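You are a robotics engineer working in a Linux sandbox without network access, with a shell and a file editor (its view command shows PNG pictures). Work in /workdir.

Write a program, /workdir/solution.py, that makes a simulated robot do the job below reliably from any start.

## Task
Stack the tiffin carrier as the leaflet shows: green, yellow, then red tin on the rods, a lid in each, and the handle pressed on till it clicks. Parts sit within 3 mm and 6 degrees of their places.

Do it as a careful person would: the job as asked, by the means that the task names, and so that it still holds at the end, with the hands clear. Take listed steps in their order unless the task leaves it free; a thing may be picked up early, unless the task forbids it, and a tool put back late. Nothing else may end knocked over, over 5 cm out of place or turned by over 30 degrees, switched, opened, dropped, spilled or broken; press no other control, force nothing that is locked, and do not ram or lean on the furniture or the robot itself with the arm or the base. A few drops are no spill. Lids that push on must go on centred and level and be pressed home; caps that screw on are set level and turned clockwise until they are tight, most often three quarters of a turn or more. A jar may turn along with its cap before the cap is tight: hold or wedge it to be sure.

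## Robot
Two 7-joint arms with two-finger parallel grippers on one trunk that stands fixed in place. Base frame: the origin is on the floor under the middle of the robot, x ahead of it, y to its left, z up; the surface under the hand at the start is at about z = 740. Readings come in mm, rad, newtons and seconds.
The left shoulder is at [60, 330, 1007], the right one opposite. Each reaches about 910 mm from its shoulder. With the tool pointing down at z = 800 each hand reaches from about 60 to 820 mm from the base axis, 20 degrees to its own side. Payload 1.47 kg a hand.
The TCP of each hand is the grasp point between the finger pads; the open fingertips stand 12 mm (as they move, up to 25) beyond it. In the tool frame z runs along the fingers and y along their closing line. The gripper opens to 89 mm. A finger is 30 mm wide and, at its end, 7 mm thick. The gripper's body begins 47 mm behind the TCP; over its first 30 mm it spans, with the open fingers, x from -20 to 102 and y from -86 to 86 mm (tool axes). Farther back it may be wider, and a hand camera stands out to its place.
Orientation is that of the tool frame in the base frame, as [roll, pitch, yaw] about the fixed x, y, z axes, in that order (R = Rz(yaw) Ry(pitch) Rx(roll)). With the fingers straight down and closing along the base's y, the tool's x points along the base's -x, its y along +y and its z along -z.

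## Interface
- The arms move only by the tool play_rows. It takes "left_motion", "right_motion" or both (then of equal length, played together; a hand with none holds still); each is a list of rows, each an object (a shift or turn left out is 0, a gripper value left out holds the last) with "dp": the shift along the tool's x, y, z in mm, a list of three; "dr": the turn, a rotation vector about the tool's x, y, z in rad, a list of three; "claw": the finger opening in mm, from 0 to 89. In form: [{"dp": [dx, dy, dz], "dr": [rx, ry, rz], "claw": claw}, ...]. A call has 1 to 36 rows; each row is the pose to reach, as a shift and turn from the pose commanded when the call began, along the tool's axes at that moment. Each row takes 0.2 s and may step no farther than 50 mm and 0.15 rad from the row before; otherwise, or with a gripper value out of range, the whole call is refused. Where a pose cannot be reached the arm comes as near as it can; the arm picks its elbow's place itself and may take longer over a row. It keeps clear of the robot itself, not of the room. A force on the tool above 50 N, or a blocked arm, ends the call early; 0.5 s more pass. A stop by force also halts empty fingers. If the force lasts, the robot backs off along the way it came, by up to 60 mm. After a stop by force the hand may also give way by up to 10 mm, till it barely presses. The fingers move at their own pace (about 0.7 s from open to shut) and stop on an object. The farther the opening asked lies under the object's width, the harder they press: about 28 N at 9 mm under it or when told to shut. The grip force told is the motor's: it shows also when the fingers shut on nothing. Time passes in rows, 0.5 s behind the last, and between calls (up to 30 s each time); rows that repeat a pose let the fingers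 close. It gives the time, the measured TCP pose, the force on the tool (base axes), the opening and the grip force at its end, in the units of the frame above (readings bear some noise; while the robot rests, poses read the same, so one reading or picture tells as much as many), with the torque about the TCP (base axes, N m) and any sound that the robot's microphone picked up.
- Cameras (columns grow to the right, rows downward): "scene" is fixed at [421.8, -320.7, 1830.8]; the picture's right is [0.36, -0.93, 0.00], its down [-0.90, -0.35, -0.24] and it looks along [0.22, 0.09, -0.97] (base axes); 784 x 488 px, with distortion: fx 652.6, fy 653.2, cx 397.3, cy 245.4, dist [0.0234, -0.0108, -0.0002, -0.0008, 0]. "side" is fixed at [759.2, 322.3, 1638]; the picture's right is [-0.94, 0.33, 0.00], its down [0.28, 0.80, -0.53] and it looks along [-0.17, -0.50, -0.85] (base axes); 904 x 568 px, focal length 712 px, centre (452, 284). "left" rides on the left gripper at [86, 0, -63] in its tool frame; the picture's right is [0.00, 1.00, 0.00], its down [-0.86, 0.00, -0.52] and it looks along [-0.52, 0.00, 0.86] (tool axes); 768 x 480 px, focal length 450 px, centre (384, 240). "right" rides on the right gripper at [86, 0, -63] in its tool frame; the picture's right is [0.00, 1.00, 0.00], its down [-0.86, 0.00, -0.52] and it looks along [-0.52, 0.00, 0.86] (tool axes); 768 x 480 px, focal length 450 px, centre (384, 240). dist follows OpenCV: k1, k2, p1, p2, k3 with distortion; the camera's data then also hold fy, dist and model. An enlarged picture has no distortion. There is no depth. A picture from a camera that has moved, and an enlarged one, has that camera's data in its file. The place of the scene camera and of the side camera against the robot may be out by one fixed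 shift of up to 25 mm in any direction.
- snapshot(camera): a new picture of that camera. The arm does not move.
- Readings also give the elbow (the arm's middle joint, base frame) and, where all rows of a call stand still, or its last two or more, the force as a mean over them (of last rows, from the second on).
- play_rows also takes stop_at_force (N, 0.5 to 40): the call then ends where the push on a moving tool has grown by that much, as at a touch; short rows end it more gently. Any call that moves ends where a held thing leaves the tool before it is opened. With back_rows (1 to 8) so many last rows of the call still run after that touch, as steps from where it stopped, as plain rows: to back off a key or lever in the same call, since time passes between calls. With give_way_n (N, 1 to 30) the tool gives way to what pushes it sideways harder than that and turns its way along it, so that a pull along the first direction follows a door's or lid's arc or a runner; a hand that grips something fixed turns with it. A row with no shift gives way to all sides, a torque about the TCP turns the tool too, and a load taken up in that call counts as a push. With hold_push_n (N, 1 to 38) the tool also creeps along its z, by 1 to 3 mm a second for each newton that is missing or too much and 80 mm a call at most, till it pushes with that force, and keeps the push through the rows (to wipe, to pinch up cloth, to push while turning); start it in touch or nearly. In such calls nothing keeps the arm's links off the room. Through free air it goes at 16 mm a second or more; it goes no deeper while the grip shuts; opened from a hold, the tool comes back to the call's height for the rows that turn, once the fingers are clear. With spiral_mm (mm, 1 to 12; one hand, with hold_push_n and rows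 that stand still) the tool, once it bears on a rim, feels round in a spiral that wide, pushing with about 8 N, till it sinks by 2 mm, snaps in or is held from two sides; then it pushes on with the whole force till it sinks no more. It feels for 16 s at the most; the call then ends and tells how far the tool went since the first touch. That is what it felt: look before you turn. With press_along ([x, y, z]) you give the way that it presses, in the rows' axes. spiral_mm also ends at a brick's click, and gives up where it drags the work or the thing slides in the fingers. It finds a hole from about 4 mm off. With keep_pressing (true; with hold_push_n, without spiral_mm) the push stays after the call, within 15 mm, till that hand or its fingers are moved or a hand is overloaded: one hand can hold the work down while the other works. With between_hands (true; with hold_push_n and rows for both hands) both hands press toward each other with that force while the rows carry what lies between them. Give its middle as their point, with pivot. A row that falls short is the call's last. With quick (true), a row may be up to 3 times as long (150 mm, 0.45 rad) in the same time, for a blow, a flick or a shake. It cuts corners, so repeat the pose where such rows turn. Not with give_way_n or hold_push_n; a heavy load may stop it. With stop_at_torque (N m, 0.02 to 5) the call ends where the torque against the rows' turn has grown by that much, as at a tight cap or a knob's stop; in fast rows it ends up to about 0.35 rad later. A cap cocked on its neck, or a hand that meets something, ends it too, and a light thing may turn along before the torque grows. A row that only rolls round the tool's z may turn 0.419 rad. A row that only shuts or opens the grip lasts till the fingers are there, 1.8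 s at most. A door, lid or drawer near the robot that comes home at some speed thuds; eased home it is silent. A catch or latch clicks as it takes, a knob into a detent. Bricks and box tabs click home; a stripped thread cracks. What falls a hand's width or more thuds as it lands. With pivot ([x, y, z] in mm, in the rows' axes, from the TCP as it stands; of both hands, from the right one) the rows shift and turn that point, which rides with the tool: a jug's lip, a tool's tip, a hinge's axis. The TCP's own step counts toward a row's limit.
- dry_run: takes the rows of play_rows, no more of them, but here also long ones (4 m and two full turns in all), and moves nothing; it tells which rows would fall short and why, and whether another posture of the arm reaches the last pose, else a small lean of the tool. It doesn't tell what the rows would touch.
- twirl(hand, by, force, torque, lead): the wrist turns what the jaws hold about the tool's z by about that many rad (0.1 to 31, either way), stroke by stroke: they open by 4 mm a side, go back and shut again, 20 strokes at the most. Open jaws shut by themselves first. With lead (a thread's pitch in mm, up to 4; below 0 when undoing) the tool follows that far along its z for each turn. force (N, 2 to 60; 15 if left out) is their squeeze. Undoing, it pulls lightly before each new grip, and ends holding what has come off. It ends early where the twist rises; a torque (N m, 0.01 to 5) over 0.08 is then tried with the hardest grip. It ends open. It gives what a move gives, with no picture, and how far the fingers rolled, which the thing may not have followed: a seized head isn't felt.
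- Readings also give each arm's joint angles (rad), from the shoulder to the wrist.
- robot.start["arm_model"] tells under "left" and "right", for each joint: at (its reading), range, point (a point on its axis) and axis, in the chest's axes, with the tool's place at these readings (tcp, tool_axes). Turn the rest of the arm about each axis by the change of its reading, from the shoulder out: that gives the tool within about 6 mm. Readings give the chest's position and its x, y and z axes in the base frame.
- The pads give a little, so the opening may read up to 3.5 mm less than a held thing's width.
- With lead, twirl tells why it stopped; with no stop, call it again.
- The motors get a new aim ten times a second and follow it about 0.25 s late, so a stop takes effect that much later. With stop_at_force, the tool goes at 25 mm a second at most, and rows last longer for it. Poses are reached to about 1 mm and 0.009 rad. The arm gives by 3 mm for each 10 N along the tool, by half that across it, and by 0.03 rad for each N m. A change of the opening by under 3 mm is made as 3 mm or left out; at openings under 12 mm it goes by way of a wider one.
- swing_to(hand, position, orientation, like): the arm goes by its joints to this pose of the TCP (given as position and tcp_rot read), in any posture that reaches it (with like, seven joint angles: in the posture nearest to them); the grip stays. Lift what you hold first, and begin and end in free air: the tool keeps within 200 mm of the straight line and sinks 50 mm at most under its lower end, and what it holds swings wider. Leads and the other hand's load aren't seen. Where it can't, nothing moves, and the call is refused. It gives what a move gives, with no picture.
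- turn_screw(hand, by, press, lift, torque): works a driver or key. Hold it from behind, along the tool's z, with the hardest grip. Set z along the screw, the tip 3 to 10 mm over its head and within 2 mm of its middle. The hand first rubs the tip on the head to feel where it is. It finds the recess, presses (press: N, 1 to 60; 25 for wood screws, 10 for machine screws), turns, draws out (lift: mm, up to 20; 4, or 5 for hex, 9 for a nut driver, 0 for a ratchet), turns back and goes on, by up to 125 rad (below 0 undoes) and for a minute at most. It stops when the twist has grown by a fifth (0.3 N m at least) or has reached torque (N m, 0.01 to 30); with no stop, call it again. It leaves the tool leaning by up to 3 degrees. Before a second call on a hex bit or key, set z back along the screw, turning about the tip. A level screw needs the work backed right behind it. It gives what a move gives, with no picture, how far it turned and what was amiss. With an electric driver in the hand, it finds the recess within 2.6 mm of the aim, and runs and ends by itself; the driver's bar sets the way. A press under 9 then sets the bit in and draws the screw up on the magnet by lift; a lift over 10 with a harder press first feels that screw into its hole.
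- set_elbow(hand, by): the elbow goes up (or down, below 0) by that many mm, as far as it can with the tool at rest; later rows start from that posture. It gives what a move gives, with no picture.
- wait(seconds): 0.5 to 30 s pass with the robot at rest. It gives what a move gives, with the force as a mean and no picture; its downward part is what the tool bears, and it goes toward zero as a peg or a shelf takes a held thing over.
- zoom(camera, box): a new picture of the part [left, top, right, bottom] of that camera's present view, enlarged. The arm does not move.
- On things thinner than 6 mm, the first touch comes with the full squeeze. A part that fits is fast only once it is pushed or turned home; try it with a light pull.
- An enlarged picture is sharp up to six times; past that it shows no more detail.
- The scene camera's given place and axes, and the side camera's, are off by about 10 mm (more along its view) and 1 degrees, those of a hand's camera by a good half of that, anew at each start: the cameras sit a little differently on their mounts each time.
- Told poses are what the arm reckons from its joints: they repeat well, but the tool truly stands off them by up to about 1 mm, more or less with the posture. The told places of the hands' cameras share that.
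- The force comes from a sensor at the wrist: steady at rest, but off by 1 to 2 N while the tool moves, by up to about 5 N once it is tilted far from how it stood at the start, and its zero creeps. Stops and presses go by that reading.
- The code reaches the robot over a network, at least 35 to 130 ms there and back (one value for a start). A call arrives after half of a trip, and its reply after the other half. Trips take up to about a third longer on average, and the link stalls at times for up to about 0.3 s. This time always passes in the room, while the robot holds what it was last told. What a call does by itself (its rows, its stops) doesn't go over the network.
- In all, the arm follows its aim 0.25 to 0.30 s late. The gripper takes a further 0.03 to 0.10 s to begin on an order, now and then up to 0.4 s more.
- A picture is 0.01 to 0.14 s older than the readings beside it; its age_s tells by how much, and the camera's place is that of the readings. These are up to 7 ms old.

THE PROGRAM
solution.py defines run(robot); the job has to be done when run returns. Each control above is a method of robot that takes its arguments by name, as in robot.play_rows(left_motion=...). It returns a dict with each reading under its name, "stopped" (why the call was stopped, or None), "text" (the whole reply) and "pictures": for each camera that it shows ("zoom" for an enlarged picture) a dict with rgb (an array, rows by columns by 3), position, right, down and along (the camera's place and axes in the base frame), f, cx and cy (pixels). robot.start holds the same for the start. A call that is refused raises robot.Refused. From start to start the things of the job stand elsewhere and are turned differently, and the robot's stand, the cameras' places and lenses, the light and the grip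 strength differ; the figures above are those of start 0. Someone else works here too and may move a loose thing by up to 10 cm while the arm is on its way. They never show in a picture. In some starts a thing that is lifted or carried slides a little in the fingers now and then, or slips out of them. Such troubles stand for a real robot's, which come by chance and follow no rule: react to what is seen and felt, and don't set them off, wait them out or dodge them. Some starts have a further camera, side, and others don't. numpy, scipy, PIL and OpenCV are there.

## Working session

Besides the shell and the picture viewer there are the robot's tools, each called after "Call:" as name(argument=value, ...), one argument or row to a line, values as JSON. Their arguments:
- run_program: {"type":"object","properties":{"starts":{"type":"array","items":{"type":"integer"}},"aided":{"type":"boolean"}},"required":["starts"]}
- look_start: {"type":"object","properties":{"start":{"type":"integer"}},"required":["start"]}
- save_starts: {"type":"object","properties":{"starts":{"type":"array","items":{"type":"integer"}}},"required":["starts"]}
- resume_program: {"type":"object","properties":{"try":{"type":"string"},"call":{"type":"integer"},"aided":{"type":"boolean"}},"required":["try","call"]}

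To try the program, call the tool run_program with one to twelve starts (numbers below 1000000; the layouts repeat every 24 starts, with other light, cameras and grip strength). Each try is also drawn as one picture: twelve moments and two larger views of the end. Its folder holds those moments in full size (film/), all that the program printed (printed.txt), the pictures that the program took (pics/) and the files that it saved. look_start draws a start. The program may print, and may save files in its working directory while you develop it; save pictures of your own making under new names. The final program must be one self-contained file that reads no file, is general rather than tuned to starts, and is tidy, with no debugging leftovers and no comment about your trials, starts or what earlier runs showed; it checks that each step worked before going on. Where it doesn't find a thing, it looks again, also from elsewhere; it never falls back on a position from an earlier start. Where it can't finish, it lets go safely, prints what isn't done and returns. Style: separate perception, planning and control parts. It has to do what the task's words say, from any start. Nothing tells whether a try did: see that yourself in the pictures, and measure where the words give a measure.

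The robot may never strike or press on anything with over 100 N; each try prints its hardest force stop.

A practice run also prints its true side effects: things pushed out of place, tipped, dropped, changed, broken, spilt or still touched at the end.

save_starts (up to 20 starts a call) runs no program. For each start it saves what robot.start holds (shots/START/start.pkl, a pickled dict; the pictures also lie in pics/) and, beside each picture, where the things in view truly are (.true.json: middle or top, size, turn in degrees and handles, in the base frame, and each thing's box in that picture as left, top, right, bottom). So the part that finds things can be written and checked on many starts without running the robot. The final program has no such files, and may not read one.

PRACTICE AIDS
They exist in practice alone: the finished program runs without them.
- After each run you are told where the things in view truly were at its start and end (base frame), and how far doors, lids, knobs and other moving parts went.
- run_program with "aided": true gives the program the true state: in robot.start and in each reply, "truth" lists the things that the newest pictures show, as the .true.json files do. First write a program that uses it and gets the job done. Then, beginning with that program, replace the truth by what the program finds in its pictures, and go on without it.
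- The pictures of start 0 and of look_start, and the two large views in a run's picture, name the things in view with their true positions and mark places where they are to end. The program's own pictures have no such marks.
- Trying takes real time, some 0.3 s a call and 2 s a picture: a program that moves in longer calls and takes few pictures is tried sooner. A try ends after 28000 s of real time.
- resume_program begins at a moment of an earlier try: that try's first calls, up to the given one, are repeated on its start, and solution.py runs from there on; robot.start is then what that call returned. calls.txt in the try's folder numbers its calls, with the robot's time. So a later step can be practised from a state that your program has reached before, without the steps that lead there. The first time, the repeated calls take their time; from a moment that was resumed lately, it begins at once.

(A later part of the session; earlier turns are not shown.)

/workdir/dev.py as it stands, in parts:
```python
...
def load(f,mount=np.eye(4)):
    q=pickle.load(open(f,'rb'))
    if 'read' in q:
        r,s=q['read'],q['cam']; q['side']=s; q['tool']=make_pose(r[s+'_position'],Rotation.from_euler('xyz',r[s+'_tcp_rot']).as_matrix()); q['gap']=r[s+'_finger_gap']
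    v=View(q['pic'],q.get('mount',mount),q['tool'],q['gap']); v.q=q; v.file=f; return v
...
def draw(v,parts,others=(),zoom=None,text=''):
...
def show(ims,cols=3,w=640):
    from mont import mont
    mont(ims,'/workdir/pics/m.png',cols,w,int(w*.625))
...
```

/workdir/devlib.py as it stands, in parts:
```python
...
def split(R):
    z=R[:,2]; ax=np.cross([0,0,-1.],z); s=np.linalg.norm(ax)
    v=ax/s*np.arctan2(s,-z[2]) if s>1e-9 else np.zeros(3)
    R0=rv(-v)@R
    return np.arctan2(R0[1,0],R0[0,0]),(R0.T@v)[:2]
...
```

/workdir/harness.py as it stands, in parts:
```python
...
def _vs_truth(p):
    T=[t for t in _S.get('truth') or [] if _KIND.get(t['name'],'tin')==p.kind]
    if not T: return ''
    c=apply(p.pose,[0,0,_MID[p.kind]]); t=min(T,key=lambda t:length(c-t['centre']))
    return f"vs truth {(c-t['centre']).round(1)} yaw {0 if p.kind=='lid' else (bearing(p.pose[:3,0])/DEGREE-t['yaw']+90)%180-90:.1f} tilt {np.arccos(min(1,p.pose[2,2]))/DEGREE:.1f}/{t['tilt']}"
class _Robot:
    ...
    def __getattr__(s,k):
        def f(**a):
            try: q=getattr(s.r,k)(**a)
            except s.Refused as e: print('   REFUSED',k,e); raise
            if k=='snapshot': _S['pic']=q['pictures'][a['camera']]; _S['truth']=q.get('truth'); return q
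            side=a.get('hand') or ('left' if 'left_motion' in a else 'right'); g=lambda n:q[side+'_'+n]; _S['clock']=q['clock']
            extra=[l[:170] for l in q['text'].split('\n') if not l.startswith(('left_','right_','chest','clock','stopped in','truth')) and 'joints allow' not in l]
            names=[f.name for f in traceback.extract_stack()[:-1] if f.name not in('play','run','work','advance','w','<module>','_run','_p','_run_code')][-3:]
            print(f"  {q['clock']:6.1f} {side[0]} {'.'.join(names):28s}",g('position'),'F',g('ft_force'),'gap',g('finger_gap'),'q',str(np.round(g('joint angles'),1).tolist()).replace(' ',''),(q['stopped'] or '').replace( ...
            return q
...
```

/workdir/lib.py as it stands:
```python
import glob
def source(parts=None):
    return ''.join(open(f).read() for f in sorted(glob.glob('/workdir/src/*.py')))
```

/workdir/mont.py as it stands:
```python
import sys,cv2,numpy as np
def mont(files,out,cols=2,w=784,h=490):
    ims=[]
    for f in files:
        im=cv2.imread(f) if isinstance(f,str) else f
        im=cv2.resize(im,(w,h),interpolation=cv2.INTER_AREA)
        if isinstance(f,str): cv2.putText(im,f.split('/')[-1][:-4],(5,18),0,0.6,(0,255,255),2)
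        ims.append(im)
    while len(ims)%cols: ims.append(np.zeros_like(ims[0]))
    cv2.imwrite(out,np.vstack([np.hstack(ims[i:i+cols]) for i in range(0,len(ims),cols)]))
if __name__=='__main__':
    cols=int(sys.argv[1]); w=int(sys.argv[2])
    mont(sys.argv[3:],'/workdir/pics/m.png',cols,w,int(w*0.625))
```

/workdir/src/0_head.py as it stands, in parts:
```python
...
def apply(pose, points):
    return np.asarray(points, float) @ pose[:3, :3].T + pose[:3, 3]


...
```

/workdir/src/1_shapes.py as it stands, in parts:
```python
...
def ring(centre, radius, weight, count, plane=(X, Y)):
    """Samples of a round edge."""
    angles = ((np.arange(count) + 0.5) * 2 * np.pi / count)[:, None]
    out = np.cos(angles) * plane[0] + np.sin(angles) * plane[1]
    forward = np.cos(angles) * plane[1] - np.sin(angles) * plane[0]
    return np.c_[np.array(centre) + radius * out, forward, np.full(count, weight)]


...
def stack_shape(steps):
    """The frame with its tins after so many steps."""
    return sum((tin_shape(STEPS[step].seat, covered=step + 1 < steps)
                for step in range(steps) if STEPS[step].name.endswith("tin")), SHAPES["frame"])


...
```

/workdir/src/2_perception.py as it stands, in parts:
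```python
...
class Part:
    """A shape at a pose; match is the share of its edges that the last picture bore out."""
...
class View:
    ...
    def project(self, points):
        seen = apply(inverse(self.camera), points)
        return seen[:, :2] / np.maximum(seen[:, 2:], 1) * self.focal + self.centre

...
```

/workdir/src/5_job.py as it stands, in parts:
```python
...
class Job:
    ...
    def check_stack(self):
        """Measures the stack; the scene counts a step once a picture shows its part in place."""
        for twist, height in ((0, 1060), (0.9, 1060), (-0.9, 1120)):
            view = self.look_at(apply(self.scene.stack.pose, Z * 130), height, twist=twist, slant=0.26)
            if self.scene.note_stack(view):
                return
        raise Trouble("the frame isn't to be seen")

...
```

Call:
run_program(
  starts=[1,2],
  aided=true,
)

```text
start 1: the program ran to its end; ended at 462 s after 232 calls; force stops 0; side effects: none; picture: runs/015_start1/film.png
truly, at the start (base frame, mm): tiffin frame middle [553.0, -191.0, 827.0], turned 108.0 degrees; green tin middle [570.0, -377.0, 764.0], turned -85.0 degrees; tin lid middle [719.0, 150.0, 748.0], turned 81.0 degrees; yellow tin middle [490.0, 113.0, 764.0], turned 156.0 degrees; tin lid middle [734.0, -354.0, 748.0], turned 148.0 degrees; red tin middle [484.0, -568.0, 764.0], turned -152.0 degrees; tin lid middle [663.0, 6.0, 748.0], turned -75.0 degrees; tiffin handle middle [770.0, -153.0, 764.0], turned -113.0 degrees
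truly, at the end (base frame, mm): tiffin frame middle [554.0, -192.0, 827.0], turned 106.0 degrees; green tin middle [553.0, -192.0, 769.0], turned -73.0 degrees; tin lid middle [555.0, -193.0, 886.0], turned 64.0 degrees; yellow tin middle [553.0, -193.0, 819.0], turned 106.0 degrees; tin lid middle [554.0, -192.0, 786.0], turned 145.0 degrees; red tin middle [554.0, -192.0, 869.0], turned 106.0 degrees; tin lid middle [554.0, -193.0, 836.0], turned -134.0 degrees; tiffin handle middle [554.0, -191.0, 921.0], turned 106.0 degrees
Trying again, since the part left the fingers.
Trying again, since the red tin has moved.
Trying again, since the part left the fingers.
Trying again, since the frame isn't to be seen.
Giving up, since the frame isn't to be seen.
Not done: put on the handle, press the handle till it clicks.
END clock 461.5 looks 57 cpu 33

start 2: the program ran to its end; ended at 683 s after 363 calls; force stops 0; side effects: none; picture: runs/015_start2/film.png
truly, at the start (base frame, mm): tiffin frame middle [538.0, -191.0, 827.0], turned 112.0 degrees; green tin middle [547.0, -411.0, 764.0], turned -16.0 degrees; tin lid middle [487.0, 225.0, 748.0], turned 113.0 degrees; yellow tin middle [581.0, 29.0, 764.0], turned 3.0 degrees; tin lid middle [700.0, -244.0, 748.0], turned -90.0 degrees; red tin middle [730.0, -420.0, 764.0], turned -117.0 degrees; tin lid middle [740.0, 109.0, 748.0], turned -70.0 degrees; tiffin handle middle [747.0, -77.0, 750.0], turned -76.0 degrees
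truly, at the end (base frame, mm): tiffin frame middle [538.0, -193.0, 827.0], turned 111.0 degrees; green tin middle [538.0, -193.0, 769.0], turned -69.0 degrees; tin lid middle [540.0, -193.0, 886.0], turned 78.0 degrees; yellow tin middle [538.0, -193.0, 819.0], turned -69.0 degrees; tin lid middle [539.0, -192.0, 786.0], turned -114.0 degrees; red tin middle [539.0, -193.0, 869.0], turned 111.0 degrees; tin lid middle [539.0, -192.0, 836.0], turned -149.0 degrees; tiffin handle middle [538.0, -192.0, 921.0], turned -69.0 degrees
Trying again, since the lid has moved.
Trying again, since the frame has moved.
Trying again, since the right hand didn't arrive: out of reach.
Trying again, since the handle doesn't go on.
Trying again, since the handle doesn't go on.
Trying again, since the handle doesn't go on.
Trying again, since the frame isn't to be seen.
Giving up, since the frame isn't to be seen.
Not done: put on the handle, press the handle till it clicks.
END clock 682.6 looks 79 cpu 42
```

```bash
cd /workdir && grep -E "FIT (line_up|note|sits|stack_g)|PICK|Try|REFUSED" runs/015_start1/log.txt | sed 's/  */ /g; s/vs truth/T/' | cut -c1-130
```

```text
 FIT note_stack frame 0.35 moved [ 4.7 1.7 0.2 0.1 -0.2 3.5] T [5.2 1.7 0.2] yaw 3.4 tilt 0.2/0
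 FIT note_stack frame 0.88 moved [ 0.7 0.7 0.1 0.1 -0.3 0. ] T [1.1 0.7 0.1] yaw -0.1 tilt 0.3/0
PICK step 0 right green tin [ 570. -377. 740.] cost 0.0
 FIT line_up green tin 0.93 moved [ 0.3 1. 1. 0.9 -0. 0.4] T [ 0.5 -0.1 0.1] yaw 0.2 tilt 0.9/0
 FIT line_up frame 0.76 moved [ 0.1 -1.7 0.2 -0.3 0. 0. ] T [ 1.3 -0.5 0.4] yaw -0.1 tilt 0.3/0
 FIT line_up green tin 0.92 moved [0.5 1. 0.8 0.9 0. 0.5] T [ 0.5 -0.2 0.2] yaw 0.2 tilt 0.2/1
 FIT line_up frame 0.84 moved [ 0. -2. 0. -0.3 -0.2 -0.1] T [ 0.8 -0.9 0.2] yaw -0.2 tilt 0.5/0
Trying again, since the part left the fingers.
 FIT note_stack frame 0.86 moved [-0.9 -1.7 0.6 -0.3 -0.1 -0.7] T [ 0.5 -0.4 0.6] yaw 0.3 tilt 0.3/0
 FIT sits green tin 0.89 moved [-0.3 -0.1 -0.2 0.1 0.2 0. ] T [1.4 0.2 0.4] yaw 0.3 tilt 0.3/0
PICK step 1 right lid [ 736. -354. 741.] cost 0.0
 FIT line_up lid 0.85 moved [ 0.6 0. -0.2 -0.2 -0.5 0. ] T [ 0.9 -0.5 0.2] yaw 0.0 tilt 0.7/0
 FIT line_up frame 0.84 moved [ 0.2 -0.8 -0.7 -0.1 -0.1 -0. ] T [ 0.5 -1.1 -0.1] yaw 0.2 tilt 0.4/0
 FIT line_up lid 0.86 moved [ 0.7 0.1 0. -0.2 -0.6 0. ] T [ 0.8 -0.2 0.6] yaw 0.0 tilt 0.6/0
 FIT line_up frame 0.85 moved [-0.4 -0.3 -0.8 0.1 -0.2 -0.2] T [-0.3 -1. -0.2] yaw 0.1 tilt 0.3/0
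 FIT note_stack frame 0.77 moved [-0.1 0.3 0.6 -0.2 -0. -0. ] T [ 0.4 -0.3 0.6] yaw 0.2 tilt 0.2/0
 FIT sits lid 0.88 moved [ 0.3 0.1 -0.6 0.2 -0.2 0. ] T [0.7 0.6 0.5] yaw 0.0 tilt 0.2/0
PICK step 2 right yellow tin [492. 113. 741.] cost 0.0
 FIT line_up yellow tin 0.91 moved [ 0.3 1.4 0.8 1.2 -0.1 -0.7] T [ 1.2 0. -0.2] yaw 0.7 tilt 1.0/1
 FIT line_up frame 0.76 moved [ 0.4 -1.2 0. -0.2 -0.1 -0.1] T [ 0.8 -1.2 0.7] yaw 0.1 tilt 0.4/0
 FIT line_up yellow tin 0.92 moved [ 0.3 1.2 0.6 1.2 -0. -0.7] T [ 1.4 -0.6 -0. ] yaw 0.2 tilt 0.3/1
 FIT line_up frame 0.81 moved [ 0.5 -1.5 -0.5 -0.1 -0.3 -0. ] T [ 0.5 -1.6 0.1] yaw 0.2 tilt 0.4/0
 FIT note_stack frame 0.85 moved [ 0.3 -0.7 0.4 -0. 0. -0.5] T [ 0.8 -1.3 0.4] yaw -0.3 tilt 0.0/0
 FIT sits yellow tin 0.93 moved [-0.2 -0.2 -0. -0.1 0.3 0.1] T [0.7 0.6 0.3] yaw -0.2 tilt 0.3/0
PICK step 3 right lid [664. 7. 740.] cost 0.0
 FIT line_up lid 0.86 moved [ 0.6 0.3 -0.1 -0.3 -0.2 0. ] T [ 0.9 -0.2 0.2] yaw 0.0 tilt 0.2/0
 FIT line_up frame 0.85 moved [ 0.3 -0.2 -0.2 0.3 -0.1 0. ] T [ 0.9 -1.9 0.2] yaw -0.3 tilt 0.3/0
 FIT line_up lid 0.86 moved [ 0.3 0.2 0. -0.2 -0.1 -0. ] T [ 0.6 -0.6 0.5] yaw 0.0 tilt 0.6/1
 FIT line_up frame 0.86 moved [-0.2 0.1 0.1 0.4 -0.1 -0.1] T [ 0.4 -1.8 0.5] yaw -0.4 tilt 0.4/0
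 FIT note_stack frame 0.80 moved [-0.2 0.2 0.3 -0.2 -0. 0.1] T [ 0.5 -0.8 0.3] yaw -0.2 tilt 0.2/0
 FIT sits lid 0.90 moved [ 0.9 -0.2 -0.4 0.3 0. 0. ] T [ 0.5 -0. 0.4] yaw 0.0 tilt 0.1/0
PICK step 4 right red tin [ 485. -568. 740.] cost 0.0
Trying again, since the red tin has moved.
 FIT note_stack frame 0.34 moved [ 0.2 0.1 0.4 -0.1 -0.1 0.1] T [ 0.6 -0.9 0.4] yaw -0.2 tilt 0.1/0
 FIT note_stack frame 0.80 moved [ 0.1 -0.1 0.3 -0.1 -0.1 -0. ] T [ 0.6 -1. 0.3] yaw -0.3 tilt 0.1/0
PICK step 4 right red tin [ 435. -543. 740.] cost 0.0
 FIT line_up red tin 0.92 moved [-0.8 0.2 -1. -0.4 0.3 0.1] T [-0.6 -0.5 -1.6] yaw -0.1 tilt 0.4/0
 FIT line_up frame 0.67 moved [ 0.3 -1.8 0.2 -0.4 0. 0. ] T [ 0.9 -2.2 0.4] yaw -0.2 tilt 0.5/0
 FIT line_up red tin 0.92 moved [-0.7 -0.2 -1. -0.7 0.3 0.2] T [-0.2 -0.4 -2.1] yaw -0.0 tilt 0.6/0
 FIT line_up frame 0.75 moved [ 0.6 -1.1 -0. 0.1 -0.1 0. ] T [ 1.1 -2.3 0.2] yaw -0.2 tilt 0.2/0
 FIT note_stack frame 0.87 moved [ 0.4 -0.7 -0.1 -0.1 0.3 -0.7] T [ 0.6 -0.7 -0.1] yaw 0.0 tilt 0.3/0
 FIT sits red tin 0.93 moved [-0.2 -0.1 -0.1 -0.1 0.2 0. ] T [ 0.8 0.3 -0.1] yaw 0.1 tilt 0.6/0
PICK step 5 left lid [721. 150. 740.] cost 0.0
PICK step 5 right lid [471. 40. 740.] cost 0.0
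 FIT line_up lid 0.82 moved [-0.5 0.3 0. 0.2 -0.2 -0. ] T [-0.4 -0.6 0.3] yaw 0.0 tilt 0.5/1
 FIT line_up frame 0.82 moved [-0.4 0.4 0.3 0.2 -0. 0. ] T [ 0.2 -0.6 0.2] yaw 0.1 tilt 0.3/0
 FIT line_up lid 0.83 moved [-0.4 0.3 -0. 0.2 -0.1 -0. ] T [-0.1 -0.2 -0.1] yaw 0.0 tilt 0.5/1
 FIT line_up frame 0.80 moved [-0.4 0.5 0.3 0.2 -0.1 0. ] T [ 0. -0.6 0.2] yaw 0.0 tilt 0.3/0
 FIT note_stack frame 0.85 moved [ 0.5 0.3 -0.3 -0. 0.1 0.1] T [ 0.8 -0.5 -0.3] yaw 0.1 tilt 0.1/0
 FIT sits lid 0.89 moved [ 0.9 -0.1 0.1 0.3 -0.2 -0. ] T [0.7 0.4 0.3] yaw 0.0 tilt 0.3/0
PICK step 6 right handle [ 771. -154. 740.] cost 0.5
Trying again, since the part left the fingers.
 FIT note_stack frame 0.83 moved [-0.3 0.1 -0.2 -0.1 0.1 0. ] T [ 0.5 -0.3 -0.2] yaw 0.1 tilt 0.2/0
 FIT sits handle 0.24 moved [ 1. 6. -4.4 1.9 1.5 1.7] T [-211.6 -16. 151.9] yaw 72.8 tilt 2.5/0
 FIT note_stack frame 0.83 moved [-0.3 0.1 -0.2 -0.1 0.1 0. ] T [ 0.5 -0.3 -0.2] yaw 0.1 tilt 0.2/0
PICK step 6 right handle [ 768. -171. 739.] cost 0.5
 FIT line_up handle 0.80 moved [ 0.6 -0.1 0.5 0.5 0.3 -0.1] T [ 1.6 -0.7 1.3] yaw 0.2 tilt 0.6/1
 FIT line_up frame 0.80 moved [ 1.2 -1.4 -0.2 0.1 0. 0. ] T [ 1.8 -1.9 -0.4] yaw 0.1 tilt 0.2/0
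 FIT line_up handle 0.83 moved [0.2 0.2 0.6 0.7 0.4 0. ] T [ 1. -0.3 1.1] yaw 0.2 tilt 0.4/1
 FIT line_up frame 0.72 moved [ 0.5 -0.8 -0. -0.3 -0.1 0.1] T [ 0.9 -0.8 -0.3] yaw 0.2 tilt 0.3/0
 FIT note_stack frame 0.49 moved [ 0.3 0.1 -0.5 0. 0. 0.1] T [ 0.6 -0.3 -0.5] yaw 0.3 tilt 0.0/0
 FIT note_stack frame 0.49 moved [ 0.3 0.1 -0.5 0. 0. 0.1] T [ 0.6 -0.3 -0.5] yaw 0.3 tilt 0.0/0
 FIT stack_guesses frame 0.49 moved [ 1.1 0.5 -0.8 -0.1 0.1 1.4] T [ 0.6 -0.2 0.4] yaw 0.3 tilt 0.1/0
 FIT note_stack frame 0.49 moved [ 0.1 0. -0.6 0. 0. -0.1] T [ 0.6 -0.3 -0.6] yaw 0.2 tilt 0.0/0
 FIT note_stack frame 0.49 moved [ 0.1 0. -0.6 0. 0. -0.1] T [ 0.6 -0.3 -0.6] yaw 0.2 tilt 0.0/0
 FIT note_stack frame 0.34 moved [-2.2 1.1 1.2 -0.1 -0.5 2.6] T [-2.6 0.7 1.2] yaw 2.7 tilt 0.5/0
 FIT note_stack frame 0.34 moved [-2.2 1.1 1.2 -0.1 -0.5 2.6] T [-2.6 0.7 1.2] yaw 2.7 tilt 0.5/0
 FIT stack_guesses frame 0.35 moved [ 7.2 0.9 -0.1 -0. 0.3 3.5] T [13.8 0.9 -1.9] yaw -13.1 tilt 0.3/0
 FIT note_stack frame 0.38 moved [ 0.6 0.9 -0.1 -0.1 -0. 0.3] T [14. 1.8 -0.1] yaw -12.8 tilt 0.1/0
 FIT note_stack frame 0.38 moved [ 0.6 0.9 -0.1 -0.1 -0. 0.3] T [14. 1.8 -0.1] yaw -12.8 tilt 0.1/0
 FIT note_stack frame 0.58 moved [-1.6 -1.7 -0. -0.3 0.5 -2.1] T [-0.6 -1.8 -0. ] yaw -2.0 tilt 0.5/0
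 FIT note_stack frame 0.58 moved [-1.6 -1.7 -0. -0.3 0.5 -2.1] T [-0.6 -1.8 -0. ] yaw -2.0 tilt 0.5/0
 FIT stack_guesses frame 0.60 moved [-4.3 -1.8 0.1 -0.3 0.3 2.8] T [ 2.2 -1.4 -1.3] yaw -4.7 tilt 0.5/0
 FIT note_stack frame 0.59 moved [-0. -0.2 -0.2 -0.5 0.4 0. ] T [ 2.3 -1.5 -0.2] yaw -4.6 tilt 0.6/0
 FIT note_stack frame 0.59 moved [-0. -0.2 -0.2 -0.5 0.4 0. ] T [ 2.3 -1.5 -0.2] yaw -4.6 tilt 0.6/0
Trying again, since the frame isn't to be seen.
 FIT note_stack frame 0.48 moved [ 0.4 0.2 -0.4 0. -0. 0.1] T [ 0.6 -0.2 -0.4] yaw 0.2 tilt 0.0/0
 FIT note_stack frame 0.48 moved [ 0.4 0.2 -0.4 0. -0. 0.1] T [ 0.6 -0.2 -0.4] yaw 0.2 tilt 0.0/0
 FIT stack_guesses frame 0.45 moved [ 2.6 1.8 -1. -0.1 0.1 3.6] T [0.6 0.1 1.4] yaw 0.4 tilt 0.1/0
 FIT note_stack frame 0.48 moved [ 0.2 -0.1 -0.4 0. -0. -0.2] T [ 0.6 -0.2 -0.4] yaw 0.2 tilt 0.0/0
 FIT note_stack frame 0.48 moved [ 0.2 -0.1 -0.4 0. -0. -0.2] T [ 0.6 -0.2 -0.4] yaw 0.2 tilt 0.0/0
 FIT note_stack frame 0.38 moved [ 0. 0.2 0.4 0. -0.3 0.3] T [-0.1 -0.3 0.4] yaw 0.4 tilt 0.3/0
 FIT note_stack frame 0.38 moved [ 0. 0.2 0.4 0. -0.3 0.3] T [-0.1 -0.3 0.4] yaw 0.4 tilt 0.3/0
 FIT stack_guesses frame 0.35 moved [ 7.1 0.5 -0.1 -0.1 0.3 3.5] T [13.8 0.5 -1.8] yaw -13.2 tilt 0.3/0
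 FIT note_stack frame 0.34 moved [ 0.6 0.8 -0.1 -0.1 -0. 0.3] T [14. 1.4 -0.1] yaw -12.9 tilt 0.1/0
 FIT note_stack frame 0.34 moved [ 0.6 0.8 -0.1 -0.1 -0. 0.3] T [14. 1.4 -0.1] yaw -12.9 tilt 0.1/0
 FIT note_stack frame 0.60 moved [-1.5 -3. 0.2 -0.8 0.4 -2.2] T [-0.6 -2.3 0.2] yaw -2.0 tilt 0.9/0
 FIT note_stack frame 0.60 moved [-1.5 -3. 0.2 -0.8 0.4 -2.2] T [-0.6 -2.3 0.2] yaw -2.0 tilt 0.9/0
 FIT stack_guesses frame 0.57 moved [ 1.9 -0.5 -0.1 -0.2 0.4 2. ] T [ 2.2 -1. 1.3] yaw 0.3 tilt 0.4/0
 FIT note_stack frame 0.60 moved [-2.5 -2.2 0.1 -0.7 0.2 -2.5] T [-0.6 -2.4 0.1] yaw -2.2 tilt 0.7/0
 FIT note_stack frame 0.60 moved [-2.5 -2.2 0.1 -0.7 0.2 -2.5] T [-0.6 -2.4 0.1] yaw -2.2 tilt 0.7/0
```

```bash
cd /workdir && cat > lg.sh <<'E'
#!/bin/bash
# lg.sh RUN PATTERN BEFORE AFTER [max matches]
grep -m ${5:-1} -B$3 -A$4 -E "$2" /workdir/runs/$1/log.txt | sed 's/  */ /g; s/vs truth/T/; s/stopped in row [0-9]* ([a-z ]*)://' | cut -c1-${W:-170}
E
chmod +x lg.sh; ./lg.sh 015_start2 "frame has moved" 5 1; echo; W=260 ./lg.sh 015_start2 "didn't arrive" 5 1; echo; ./lg.sh 015_start2 "doesn't go on" 24 0
cat > sv.py <<'E'
from dev import *
ims=[]
for a in sys.argv[3:]:
    for f in sorted(glob.glob(f'runs/{a}*.pkl')):
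        v=load(f); P=[]
        try: F=pickle.load(open(f[:-3]+'fit','rb'))
        except OSError: F=[]
        for name,pose,m,n,prior in F:
            k=name.split()[-1]; sh=SHAPES.get(k)
            if k=='frame': sh=min((stack_shape(i) for i in range(8)),key=lambda s:abs(len(s.edges)-n))
            P.append(Part(name,sh,pose,m))
        ims.append(draw(v,P,P if 'line_up' in f else ()))
show(ims,int(sys.argv[1]),int(sys.argv[2]))
E
```

```text
 225.5 r _run_module_as_main.put_on.move [576.8, -34.3, 962.6] F [-1.0, -1.2, -1.8] gap 17.7 q [0.9,0.1,-0.3,2.2,-0.3,0.2,0.4] 
 227.8 r _run_module_as_main.put_on.move [533.7, -194.2, 961.9] F [-1.1, -1.3, -1.2] gap 17.7 q [0.7,-0.2,-0.5,2.6,-0.2,0.2,0.0] 
LOOK 027_line_up 
 FIT line_up lid 0.90 moved [ 0.5 0.4 0.9 -0.4 0.1 -0.2] T [ 0.1 -0. 1. ] yaw 0.0 tilt 0.6/1
 FIT line_up frame 0.00 moved [0. 0. 0. 0. 0. 0.] T [1.6 0.4 0.4] yaw 0.0 tilt 0.3/0
Trying again, since the frame has moved.
 230.9 r set_down.carry.move [510.3, -408.3, 962.2] F [-1.3, -1.7, -0.8] gap 17.7 q [-0.0,-0.3,-0.1,2.6,-0.7,0.3,0.9] 

 418.1 r _run_module_as_main.pick.feel [730.6, -80.8, 766.9] F [-1.3, -0.6, 0.6] gap 23.5 q [0.4,1.0,-0.1,1.1,0.1,0.9,1.7]  TOUCH 
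 419.3 r _run_module_as_main.pick.move [730.6, -80.9, 768.1] F [-0.7, -0.3, -0.5] gap 23.5 q [0.4,1.0,-0.1,1.1,0.1,0.9,1.7] 
 420.4 r _run_module_as_main.pick.grip [730.6, -80.9, 767.9] F [-0.6, -0.4, -0.4] gap 15.9 q [0.4,1.0,-0.1,1.1,0.1,0.9,1.7] 
 422.0 r set_down.carry.move [730.0, -80.8, 828.1] F [-0.8, -0.1, -1.4] gap 15.9 q [0.4,0.9,-0.1,1.1,0.1,1.0,1.7] 
 425.1 r set_down.carry.move [648.1, -44.8, 834.7] F [-0.7, -0.3, -0.9] gap 15.9 q [0.5,1.3,-0.0,0.3,-0.1,1.8,1.2] ['right hand out of reach, approached as far as the arm can: row 12 (row 12: the arm is stretched; short by 4.0 mm and 0.052 rad)']
Trying again, since the right hand didn't arrive: out of reach.
 426.5 r set_down.carry.move [647.5, -44.1, 842.8] F [-0.9, 0.0, -0.6] gap 15.9 q [0.5,1.0,-0.1,0.8,-0.0,1.5,1.2] 

 472.3 r _run_module_as_main.put_on.move [539.7, -191.2, 977.5] F [-0.7, 0.0, -0.9] gap 15.7 q [0.9,0.1,-0.7,1.9,0.1,1.2,1.4] 
LOOK 051_line_up 
 FIT line_up handle 0.83 moved [-0.2 -0.8 0.6 -0.1 0.3 0.1] T [0.6 0. 1.1] yaw 0.3 tilt 0.4/1
 FIT line_up frame 0.75 moved [-0.3 -0.9 0.1 -0.1 0.1 -0. ] T [ 1.5 -0.3 0.1] yaw 0.2 tilt 0.4/0
 473.9 r put_on.line_up.move [539.5, -191.0, 977.4] F [-0.9, -0.1, -1.1] gap 15.7 q [0.9,0.1,-0.7,1.9,0.1,1.2,1.4] 
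 475.1 r _run_module_as_main.put_on.feel [539.6, -191.0, 968.9] F [-0.7, -0.3, -0.9] gap 15.7 q [0.9,0.1,-0.7,1.9,0.1,1.1,1.4] 
LOOK 052_line_up 
 FIT line_up handle 0.82 moved [-0.3 -0.7 0.4 -0.2 0.4 0.1] T [0.4 0.3 0.3] yaw 0.3 tilt 0.5/1
 FIT line_up frame 0.80 moved [-0.3 -1.1 -0.1 -0. 0.1 -0. ] T [ 1.5 -0.5 -0.1] yaw 0.1 tilt 0.4/0
 476.7 r put_on.line_up.move [540.2, -191.6, 969.5] F [-0.8, -0.3, -1.1] gap 15.7 q [0.9,0.1,-0.7,1.9,0.1,1.1,1.4] 
 478.6 r _run_module_as_main.put_on.feel [539.6, -192.0, 959.3] F [-0.9, -0.2, -0.9] gap 15.7 q [0.9,0.1,-0.7,1.9,0.1,1.1,1.4]  TOUCH 
 480.0 r _run_module_as_main.put_on.move [540.0, -192.2, 972.6] F [-0.6, -0.1, -1.7] gap 15.7 q [0.9,0.1,-0.7,1.9,0.1,1.1,1.4] 
LOOK 053_line_up 
 FIT line_up handle 0.83 moved [-1. -0.8 0.4 -0.7 1.4 -0. ] T [-0.3 0.4 1. ] yaw -0.3 tilt 1.3/2
 FIT line_up frame 0.74 moved [-0.2 -1.2 -0. -0.1 0.1 -0. ] T [ 1.6 -0.5 -0. ] yaw 0.1 tilt 0.4/0
 481.6 r put_on.line_up.move [539.0, -191.6, 970.4] F [-0.7, -0.4, -1.1] gap 15.7 q [0.9,0.1,-0.7,1.9,0.1,1.1,1.4] 
 483.6 r _run_module_as_main.put_on.feel [538.8, -191.8, 958.5] F [-1.0, -0.4, -1.3] gap 15.7 q [0.9,0.1,-0.7,2.0,0.1,1.1,1.4]  TOUCH 
 485.1 r _run_module_as_main.put_on.move [539.0, -192.1, 973.6] F [-0.5, -0.4, -1.3] gap 15.7 q [0.9,0.1,-0.6,1.9,0.1,1.1,1.4] 
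LOOK 054_line_up 
 FIT line_up handle 0.83 moved [-1.5 -1.2 0.5 -1.3 2.3 -0.2] T [-0.1 0.4 0.1] yaw 0.1 tilt 1.4/2
 FIT line_up frame 0.76 moved [-0.2 -1.2 -0.1 0.1 0.1 -0. ] T [ 0.7 -0.8 -0.1] yaw 0.2 tilt 0.4/0
 486.7 r put_on.line_up.move [539.8, -192.8, 969.4] F [-0.9, -0.4, -1.4] gap 15.7 q [0.9,0.1,-0.6,2.0,0.1,1.1,1.4] 
 488.6 r _run_module_as_main.put_on.feel [539.6, -193.0, 959.2] F [-0.6, -0.1, -1.6] gap 15.7 q [0.9,0.1,-0.6,2.0,0.1,1.0,1.4]  TOUCH 
 490.1 r _run_module_as_main.put_on.move [539.5, -193.2, 972.7] F [-0.8, -0.6, -1.3] gap 15.7 q [0.9,0.1,-0.6,2.0,0.1,1.1,1.4] 
Trying again, since the handle doesn't go on.
```

```bash
cd /workdir && sed -i "s/'_run_code')/'_run_code','_run_module_as_main')/" harness.py && sed -n '/LOOK 056/,$p' runs/015_start2/log.txt | grep -E "FIT line_up|put_on.feel|PICK|Try" | sed 's/  */ /g; s/vs truth/T/; s/_run_module_as_main.//; s/ q \[.*\] //' | cut -c1-150; grep -E "put_on.feel" runs/015_start1/log.txt | sed 's/  */ /g; s/_run_module_as_main.//; s/ q \[[^]]*\] //' | cut -c1-200; python sv.py 2 768 015_start2/052 015_start2/027 015_start1/052 015_start1/053
```

```text
PICK step 6 right handle [ 515. -413. 739.] cost 0.0
 FIT line_up handle 0.82 moved [ 0.1 0.1 0.1 0.2 -0.3 0.1] T [0.2 0.2 1.2] yaw 0.6 tilt 0.3/0
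 FIT line_up frame 0.77 moved [-0.3 -0.9 0.1 -0.1 0. -0. ] T [ 1.6 -0.7 0.2] yaw 0.3 tilt 0.3/0
 530.8 r put_on.feel [539.7, -192.4, 969.4] F [-0.6, -0.6, -1.1] gap 15.7
 FIT line_up handle 0.80 moved [ 0.1 0.2 0.2 0.2 -0.2 0.2] T [0.5 0.5 0.6] yaw 0.2 tilt 0.4/1
 FIT line_up frame 0.71 moved [-0.3 -0.7 0.1 -0.1 0.1 -0. ] T [ 1.6 -0.4 0.1] yaw 0.3 tilt 0.4/0
 534.3 r put_on.feel [539.8, -192.2, 959.2] F [-0.6, -0.2, -1.0] gap 15.7stopped in row 7 (right hand): TOUCH 
 FIT line_up handle 0.83 moved [-0.9 0.1 -0.2 -0.2 1.2 -0.1] T [0.1 0.5 0.3] yaw -0.1 tilt 1.6/2
 FIT line_up frame 0.80 moved [-0.4 -0.7 -0.1 0.1 0.1 -0.1] T [ 1.5 -0.8 -0.1] yaw 0.2 tilt 0.4/0
 539.2 r put_on.feel [538.9, -192.5, 959.1] F [-1.0, -0.3, -1.1] gap 15.7stopped in row 6 (right hand): TOUCH 
 FIT line_up handle 0.82 moved [-1.7 -0.1 0.4 -0.3 1.9 -0.1] T [0.5 0.1 0.2] yaw 0.2 tilt 1.0/1
 FIT line_up frame 0.77 moved [-0.4 -0.7 -0. -0.1 0.1 -0. ] T [ 1.6 -0.5 -0. ] yaw 0.3 tilt 0.4/0
 544.4 r put_on.feel [539.7, -192.7, 959.0] F [-0.7, -0.9, -1.0] gap 15.7stopped in row 7 (right hand): TOUCH 
Trying again, since the handle doesn't go on.
PICK step 6 right handle [ 606. -413. 740.] cost 0.0
 FIT line_up handle 0.83 moved [-0.1 0.2 0.1 0.2 -0. 0.1] T [0.1 0.4 0.9] yaw 0.4 tilt 0.4/0
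 FIT line_up frame 0.75 moved [-0.3 -1.1 0.2 -0.1 0.2 -0. ] T [ 1.7 -0.9 0.2] yaw 0.3 tilt 0.3/0
 588.0 r put_on.feel [540.3, -192.6, 969.6] F [-0.7, -0.6, -1.0] gap 15.7
 FIT line_up handle 0.83 moved [-0.3 0.4 0.5 0.4 0.1 0.2] T [-0. 0.5 1.1] yaw 0.5 tilt 0.4/0
 FIT line_up frame 0.73 moved [-0.6 -0.8 -0. 0. 0.2 -0. ] T [ 1.4 -0.8 -0. ] yaw 0.3 tilt 0.4/0
 591.5 r put_on.feel [539.0, -192.6, 959.0] F [-0.7, -0.5, -0.8] gap 15.7stopped in row 6 (right hand): TOUCH 
 FIT line_up handle 0.79 moved [-0.5 0.3 0.3 0. 0.6 -0. ] T [-0.2 -0.1 0.4] yaw -0.2 tilt 0.7/1
 FIT line_up frame 0.73 moved [-0.4 -0.8 0.1 -0.1 0.2 -0. ] T [ 1.7 -0.7 0.1] yaw 0.3 tilt 0.3/0
 596.4 r put_on.feel [540.3, -193.0, 959.6] F [-0.8, -0.2, -0.7] gap 15.7stopped in row 6 (right hand): TOUCH 
 FIT line_up handle 0.83 moved [-1. 0. 0.5 -0.1 1.5 -0. ] T [0.5 0.2 1.2] yaw 0.3 tilt 1.0/1
 FIT line_up frame 0.74 moved [-0.4 -0.7 0.1 0. 0.2 -0. ] T [ 1.6 -0.8 0.1] yaw 0.3 tilt 0.3/0
 601.4 r put_on.feel [538.6, -192.8, 958.6] F [-0.4, -0.6, -1.5] gap 15.7stopped in row 7 (right hand): TOUCH 
Trying again, since the handle doesn't go on.
PICK step 6 right handle [ 605. -412. 740.] cost 0.0
 FIT line_up handle 0.83 moved [ 0. -0.1 0.3 0.3 -0.1 -0. ] T [ 0.6 -0.2 0.9] yaw -0.4 tilt 0.4/0
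 FIT line_up frame 0.74 moved [-0.5 -0.9 -0. -0.1 0.1 0. ] T [ 0.5 -0.8 -0.1] yaw 0.3 tilt 0.3/0
 643.5 r put_on.feel [539.7, -192.7, 969.5] F [-0.2, -0.4, -0.9] gap 15.7
 FIT line_up handle 0.81 moved [-0.1 0.2 0.1 0.4 0.2 0.2] T [0.5 0.1 0.6] yaw 0.2 tilt 0.7/1
 FIT line_up frame 0.75 moved [-0.4 -0.9 0.1 -0.1 0.1 -0. ] T [ 0.6 -0.8 0.1] yaw 0.3 tilt 0.2/0
 647.9 r put_on.feel [539.3, -192.3, 946.8] F [-2.6, -0.4, 0.6] gap 15.7stopped in row 10 (right hand): TOUCH 
Trying again, since the frame isn't to be seen.
 68.8 r put_on.feel [505.8, -206.4, 942.7] F [0.1, 0.1, -1.3] gap 5.2
 73.2 r put_on.feel [504.7, -206.3, 896.7] F [0.1, 0.1, -0.3] gap 0.0stopped in row 11 (right hand): the held thing left the tool; the commanded pose is now the measured one ['heard: thud']
 112.7 r put_on.feel [552.2, -191.2, 828.8] F [0.3, -0.2, -0.3] gap 17.9
 117.0 r put_on.feel [552.9, -192.1, 807.0] F [0.2, -0.3, 0.3] gap 17.9stopped in row 9 (right hand): TOUCH 
 159.7 r put_on.feel [505.9, -206.8, 943.7] F [0.1, 0.1, -1.2] gap 5.2
 169.0 r put_on.feel [506.1, -208.0, 846.5] F [0.2, -0.1, 0.1] gap 5.2stopped in row 34 (right hand): TOUCH 
 208.6 r put_on.feel [553.3, -194.1, 878.7] F [0.1, -0.1, -0.5] gap 17.6
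 212.7 r put_on.feel [554.1, -192.8, 856.8] F [-1.0, -0.2, 5.5] gap 17.6
 270.2 r put_on.feel [602.7, -178.2, 944.3] F [0.1, -0.3, -1.0] gap 5.2
 275.9 r put_on.feel [601.9, -179.8, 896.7] F [-0.1, 0.3, 2.3] gap 5.2
 348.3 r put_on.feel [555.5, -193.5, 928.1] F [0.1, -0.2, -0.4] gap 17.9
 352.8 r put_on.feel [555.6, -193.2, 906.8] F [-0.2, -0.2, 0.6] gap 17.9stopped in row 9 (right hand): TOUCH 
 421.4 r put_on.feel [555.3, -191.9, 971.0] F [0.3, 0.0, -0.8] gap 15.6
 425.8 r put_on.feel [554.1, -190.4, 948.4] F [-0.2, -0.7, 1.3] gap 15.6stopped in row 10 (right hand): TOUCH 
```

View /workdir/pics/m.png

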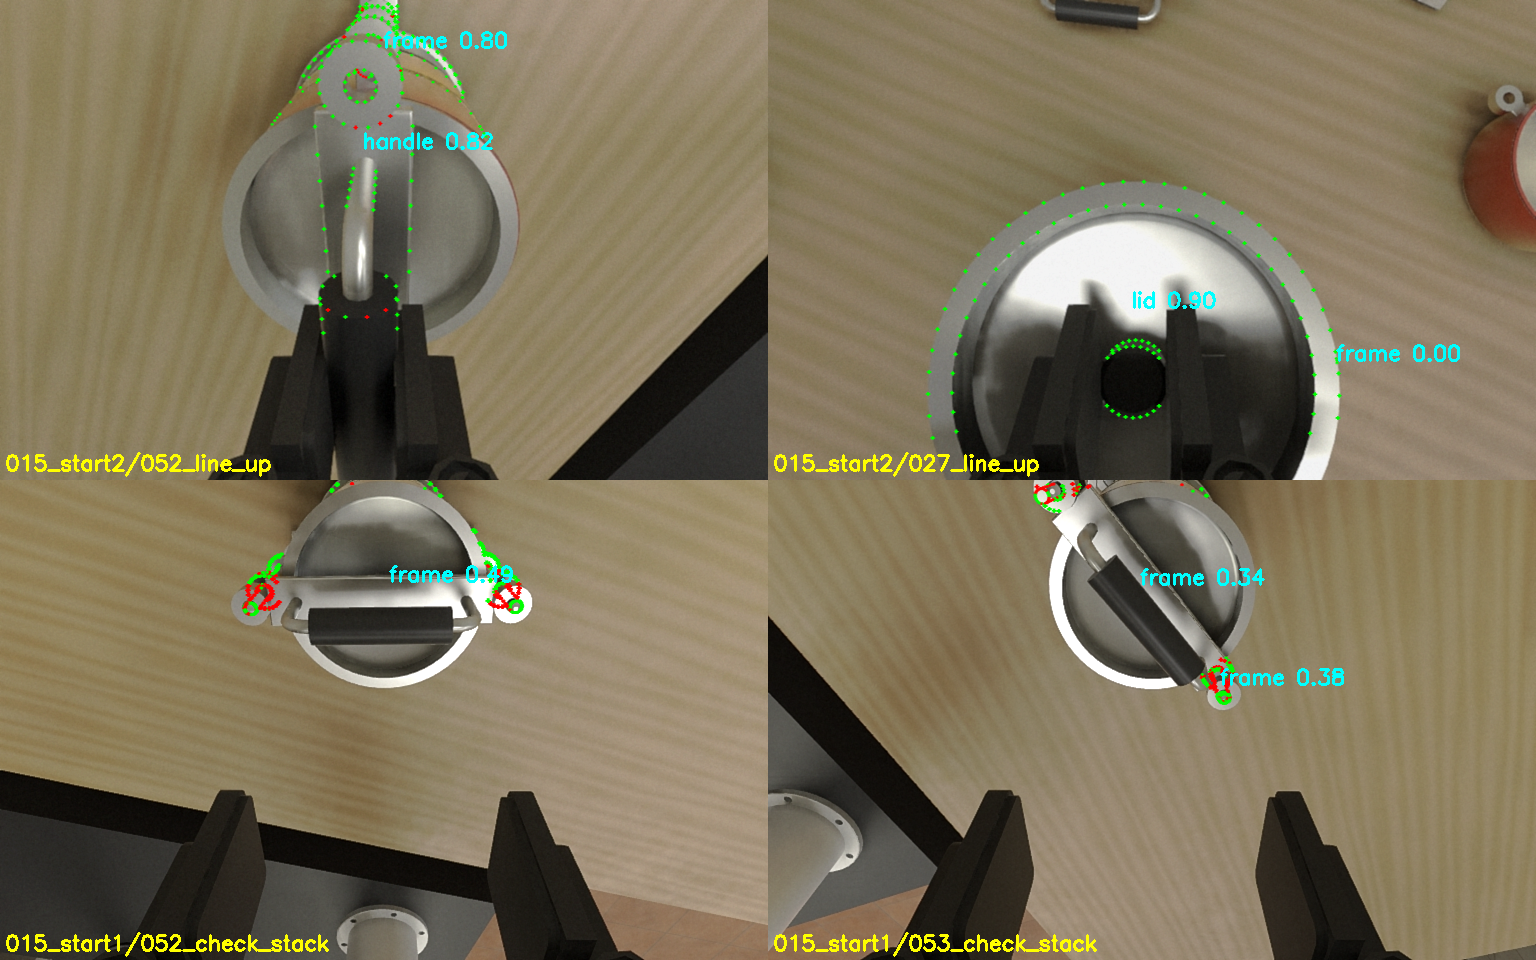

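```bash
cd /workdir && cat > t_x.py <<'E'
from dev import *
from mont import mont
ims=[]
for run in ('015_start1','015_start2'):
    F=[f for f in sorted(glob.glob(f'runs/{run}/*check_stack.pkl')) if pickle.load(open(f,'rb'))['steps'] in (1,5)]
    for f in (F[0],F[-1]):
        v=load(f); P=[p for p in pickle.load(open(f[:-3]+'fit','rb')) if p[0]=='frame'][-1][1]
        for e in (-1,1):
            c=v.project(apply(P,[[e*ROD_X,0,171]]))[0]; s=7; M=np.array([[s,0,190-s*c[0]],[0,s,190-s*c[1]]])
            im=cv2.warpAffine(np.clip(v.rgb[:,:,::-1],0,255).astype(np.uint8),M,(380,380),flags=cv2.INTER_CUBIC)
            for u in v.project(apply(P,ring((e*ROD_X,0,171),2.9,1,12)[:,:3]))@M[:,:2].T+M[:,2]: cv2.circle(im,tuple(u.round().astype(int)),1,(0,255,0),-1)
            ims.append(im)
mont(ims,'pics/m.png',4,380,380)
E
python t_x.py; grep -n -A26 "u_hover\|TRUTH tiffin frame" runs/012_start13/printed.txt | cut -c1-150 | tail -42
```

```text
165:   TRUTH tiffin frame [519.0, -101.0, 827.0] 169.0 0 [740.0, 914.0]
166-   TRUTH tiffin handle [550.0, -459.0, 976.0] 165.0 0 [952.0, 1000.0]
167-r 276.6 [518.5, -100.7, 1001.0] err [-0.5, 0.3, 1.0, -0.2, 2.1, 4.0] F [0.1, 0.1, -0.1] gap 0.0 22.1 stopped in row 14 (right hand): the held thin
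168-r 278.2 [519.0, -100.7, 969.8] err [0.0, 0.3, 1.8, 1.6, -0.3, 4.0] F [-0.8, -0.3, 3.7] gap 0.0 22.1  
169:   TRUTH tiffin frame [519.0, -100.0, 827.0] 170.0 0 [740.0, 914.0]
170-   TRUTH tiffin handle [519.0, -101.0, 921.0] 170.0 0 [897.0, 945.0]
171-r 280.5 [519.1, -100.5, 969.9] err [0.1, 0.3, 5.0, 2.3, -2.5, 2.0] F [0.0, 0.2, 0.9] gap 0.0 22.6 stopped in row 5 (right hand): the force on the 
172:   TRUTH tiffin frame [519.0, -100.0, 827.0] 170.0 0 [740.0, 914.0]
173-   TRUTH tiffin handle [519.0, -100.0, 921.0] 170.0 0 [897.0, 945.0]
174-r 282.5 [518.8, -100.8, 969.9] err [-0.3, -0.3, 4.0, 0.0, 0.0, 0.0] F [0.5, 0.3, 0.8] gap 0.0 21.9 stopped in row 5 (right hand): the force on the
175:   TRUTH tiffin frame [519.0, -100.0, 827.0] 170.0 0 [740.0, 914.0]
176-   TRUTH tiffin handle [519.0, -101.0, 921.0] 170.0 0 [897.0, 945.0]
177-r 284.5 [519.0, -100.6, 969.9] err [0.2, 0.2, 4.0, 0.0, 0.0, 0.0] F [0.3, 0.2, 0.9] gap 0.0 21.7 stopped in row 5 (right hand): the force on the t
178:   TRUTH tiffin frame [519.0, -100.0, 827.0] 170.0 0 [740.0, 914.0]
179-   TRUTH tiffin handle [519.0, -101.0, 921.0] 170.0 0 [897.0, 945.0]
180-r 286.4 [518.9, -100.7, 969.9] err [-0.1, -0.1, 4.0, 0.0, 0.0, 0.0] F [0.2, 0.4, 0.7] gap 0.0 21.7 stopped in row 5 (right hand): the force on the
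181:   TRUTH tiffin frame [519.0, -100.0, 827.0] 170.0 0 [740.0, 914.0]
182-   TRUTH tiffin handle [519.0, -101.0, 921.0] 170.0 0 [897.0, 945.0]
183-r 288.2 [519.0, -100.5, 969.7] err [0.1, 0.2, 3.8, 2.8, -1.5, -1.0] F [-0.1, 0.4, 6.2] gap 0.0 22.0  
184:   TRUTH tiffin frame [519.0, -100.0, 827.0] 170.0 0 [740.0, 914.0]
185-   TRUTH tiffin handle [519.0, -100.0, 921.0] 170.0 0 [897.0, 945.0]
186-r 289.9 [519.1, -100.3, 969.4] err [0.1, 0.2, 3.7, 2.2, 0.6, 0.0] F [-2.2, -0.8, 12.2] gap 0.0 22.2  
187:   TRUTH tiffin frame [519.0, -100.0, 827.0] 170.0 0 [740.0, 914.0]
188-   TRUTH tiffin handle [519.0, -100.0, 921.0] 170.0 0 [897.0, 945.0]
189-r 291.8 [518.9, -100.1, 968.1] err [-0.2, 0.2, 2.7, -0.6, 2.2, 3.0] F [-6.1, -1.9, 16.8] gap 0.0 21.9  ['heard: snap']
190:   TRUTH tiffin frame [519.0, -100.0, 827.0] 170.0 0 [740.0, 914.0]
191-   TRUTH tiffin handle [519.0, -100.0, 920.0] 169.0 0 [896.0, 944.0]
192-r 293.6 [518.8, -100.2, 968.0] err [-0.2, 0.0, 5.2, 0.7, 0.9, 1.5] F [-7.4, -2.5, 22.2] gap 0.0 22.5  
193:   TRUTH tiffin frame [519.0, -100.0, 827.0] 170.0 0 [740.0, 914.0]
194-   TRUTH tiffin handle [519.0, -100.0, 920.0] 169.0 0 [896.0, 944.0]
195-r 295.3 [519.2, -99.9, 968.0] err [0.4, 0.3, 4.0, 2.0, -0.4, -1.0] F [-8.9, -4.8, 29.8] gap 0.0 22.6  
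196:   TRUTH tiffin frame [519.0, -100.0, 827.0] 170.0 0 [740.0, 914.0]
197-   TRUTH tiffin handle [519.0, -100.0, 920.0] 169.0 0 [896.0, 944.0]
198-r 297.1 [519.7, -99.6, 968.5] err [0.5, 0.3, 4.5, 1.6, -2.3, 2.0] F [-10.5, -5.6, 35.4] gap 0.0 22.0  
199:   TRUTH tiffin frame [519.0, -100.0, 827.0] 170.0 0 [740.0, 914.0]
200-   TRUTH tiffin handle [520.0, -100.0, 920.0] 169.0 0 [896.0, 944.0]
201-r 299.7 [520.3, -99.5, 968.7] err [0.6, 0.1, 0.2, -1.6, 2.3, -0.0] F [0.1, 0.0, -0.3] gap 33.9 0.1  
202-r 301.2 [518.7, -100.4, 997.2] err [-1.3, -0.9, -22.8, -12.3, 0.3, -9.0] F [0.1, 0.2, -0.1] gap 33.9 0.0  
203:   TRUTH tiffin frame [519.0, -100.0, 827.0] 170.0 0 [740.0, 914.0]
204-   TRUTH tiffin handle [519.0, -100.0, 920.0] 169.0 0 [896.0, 944.0]
```

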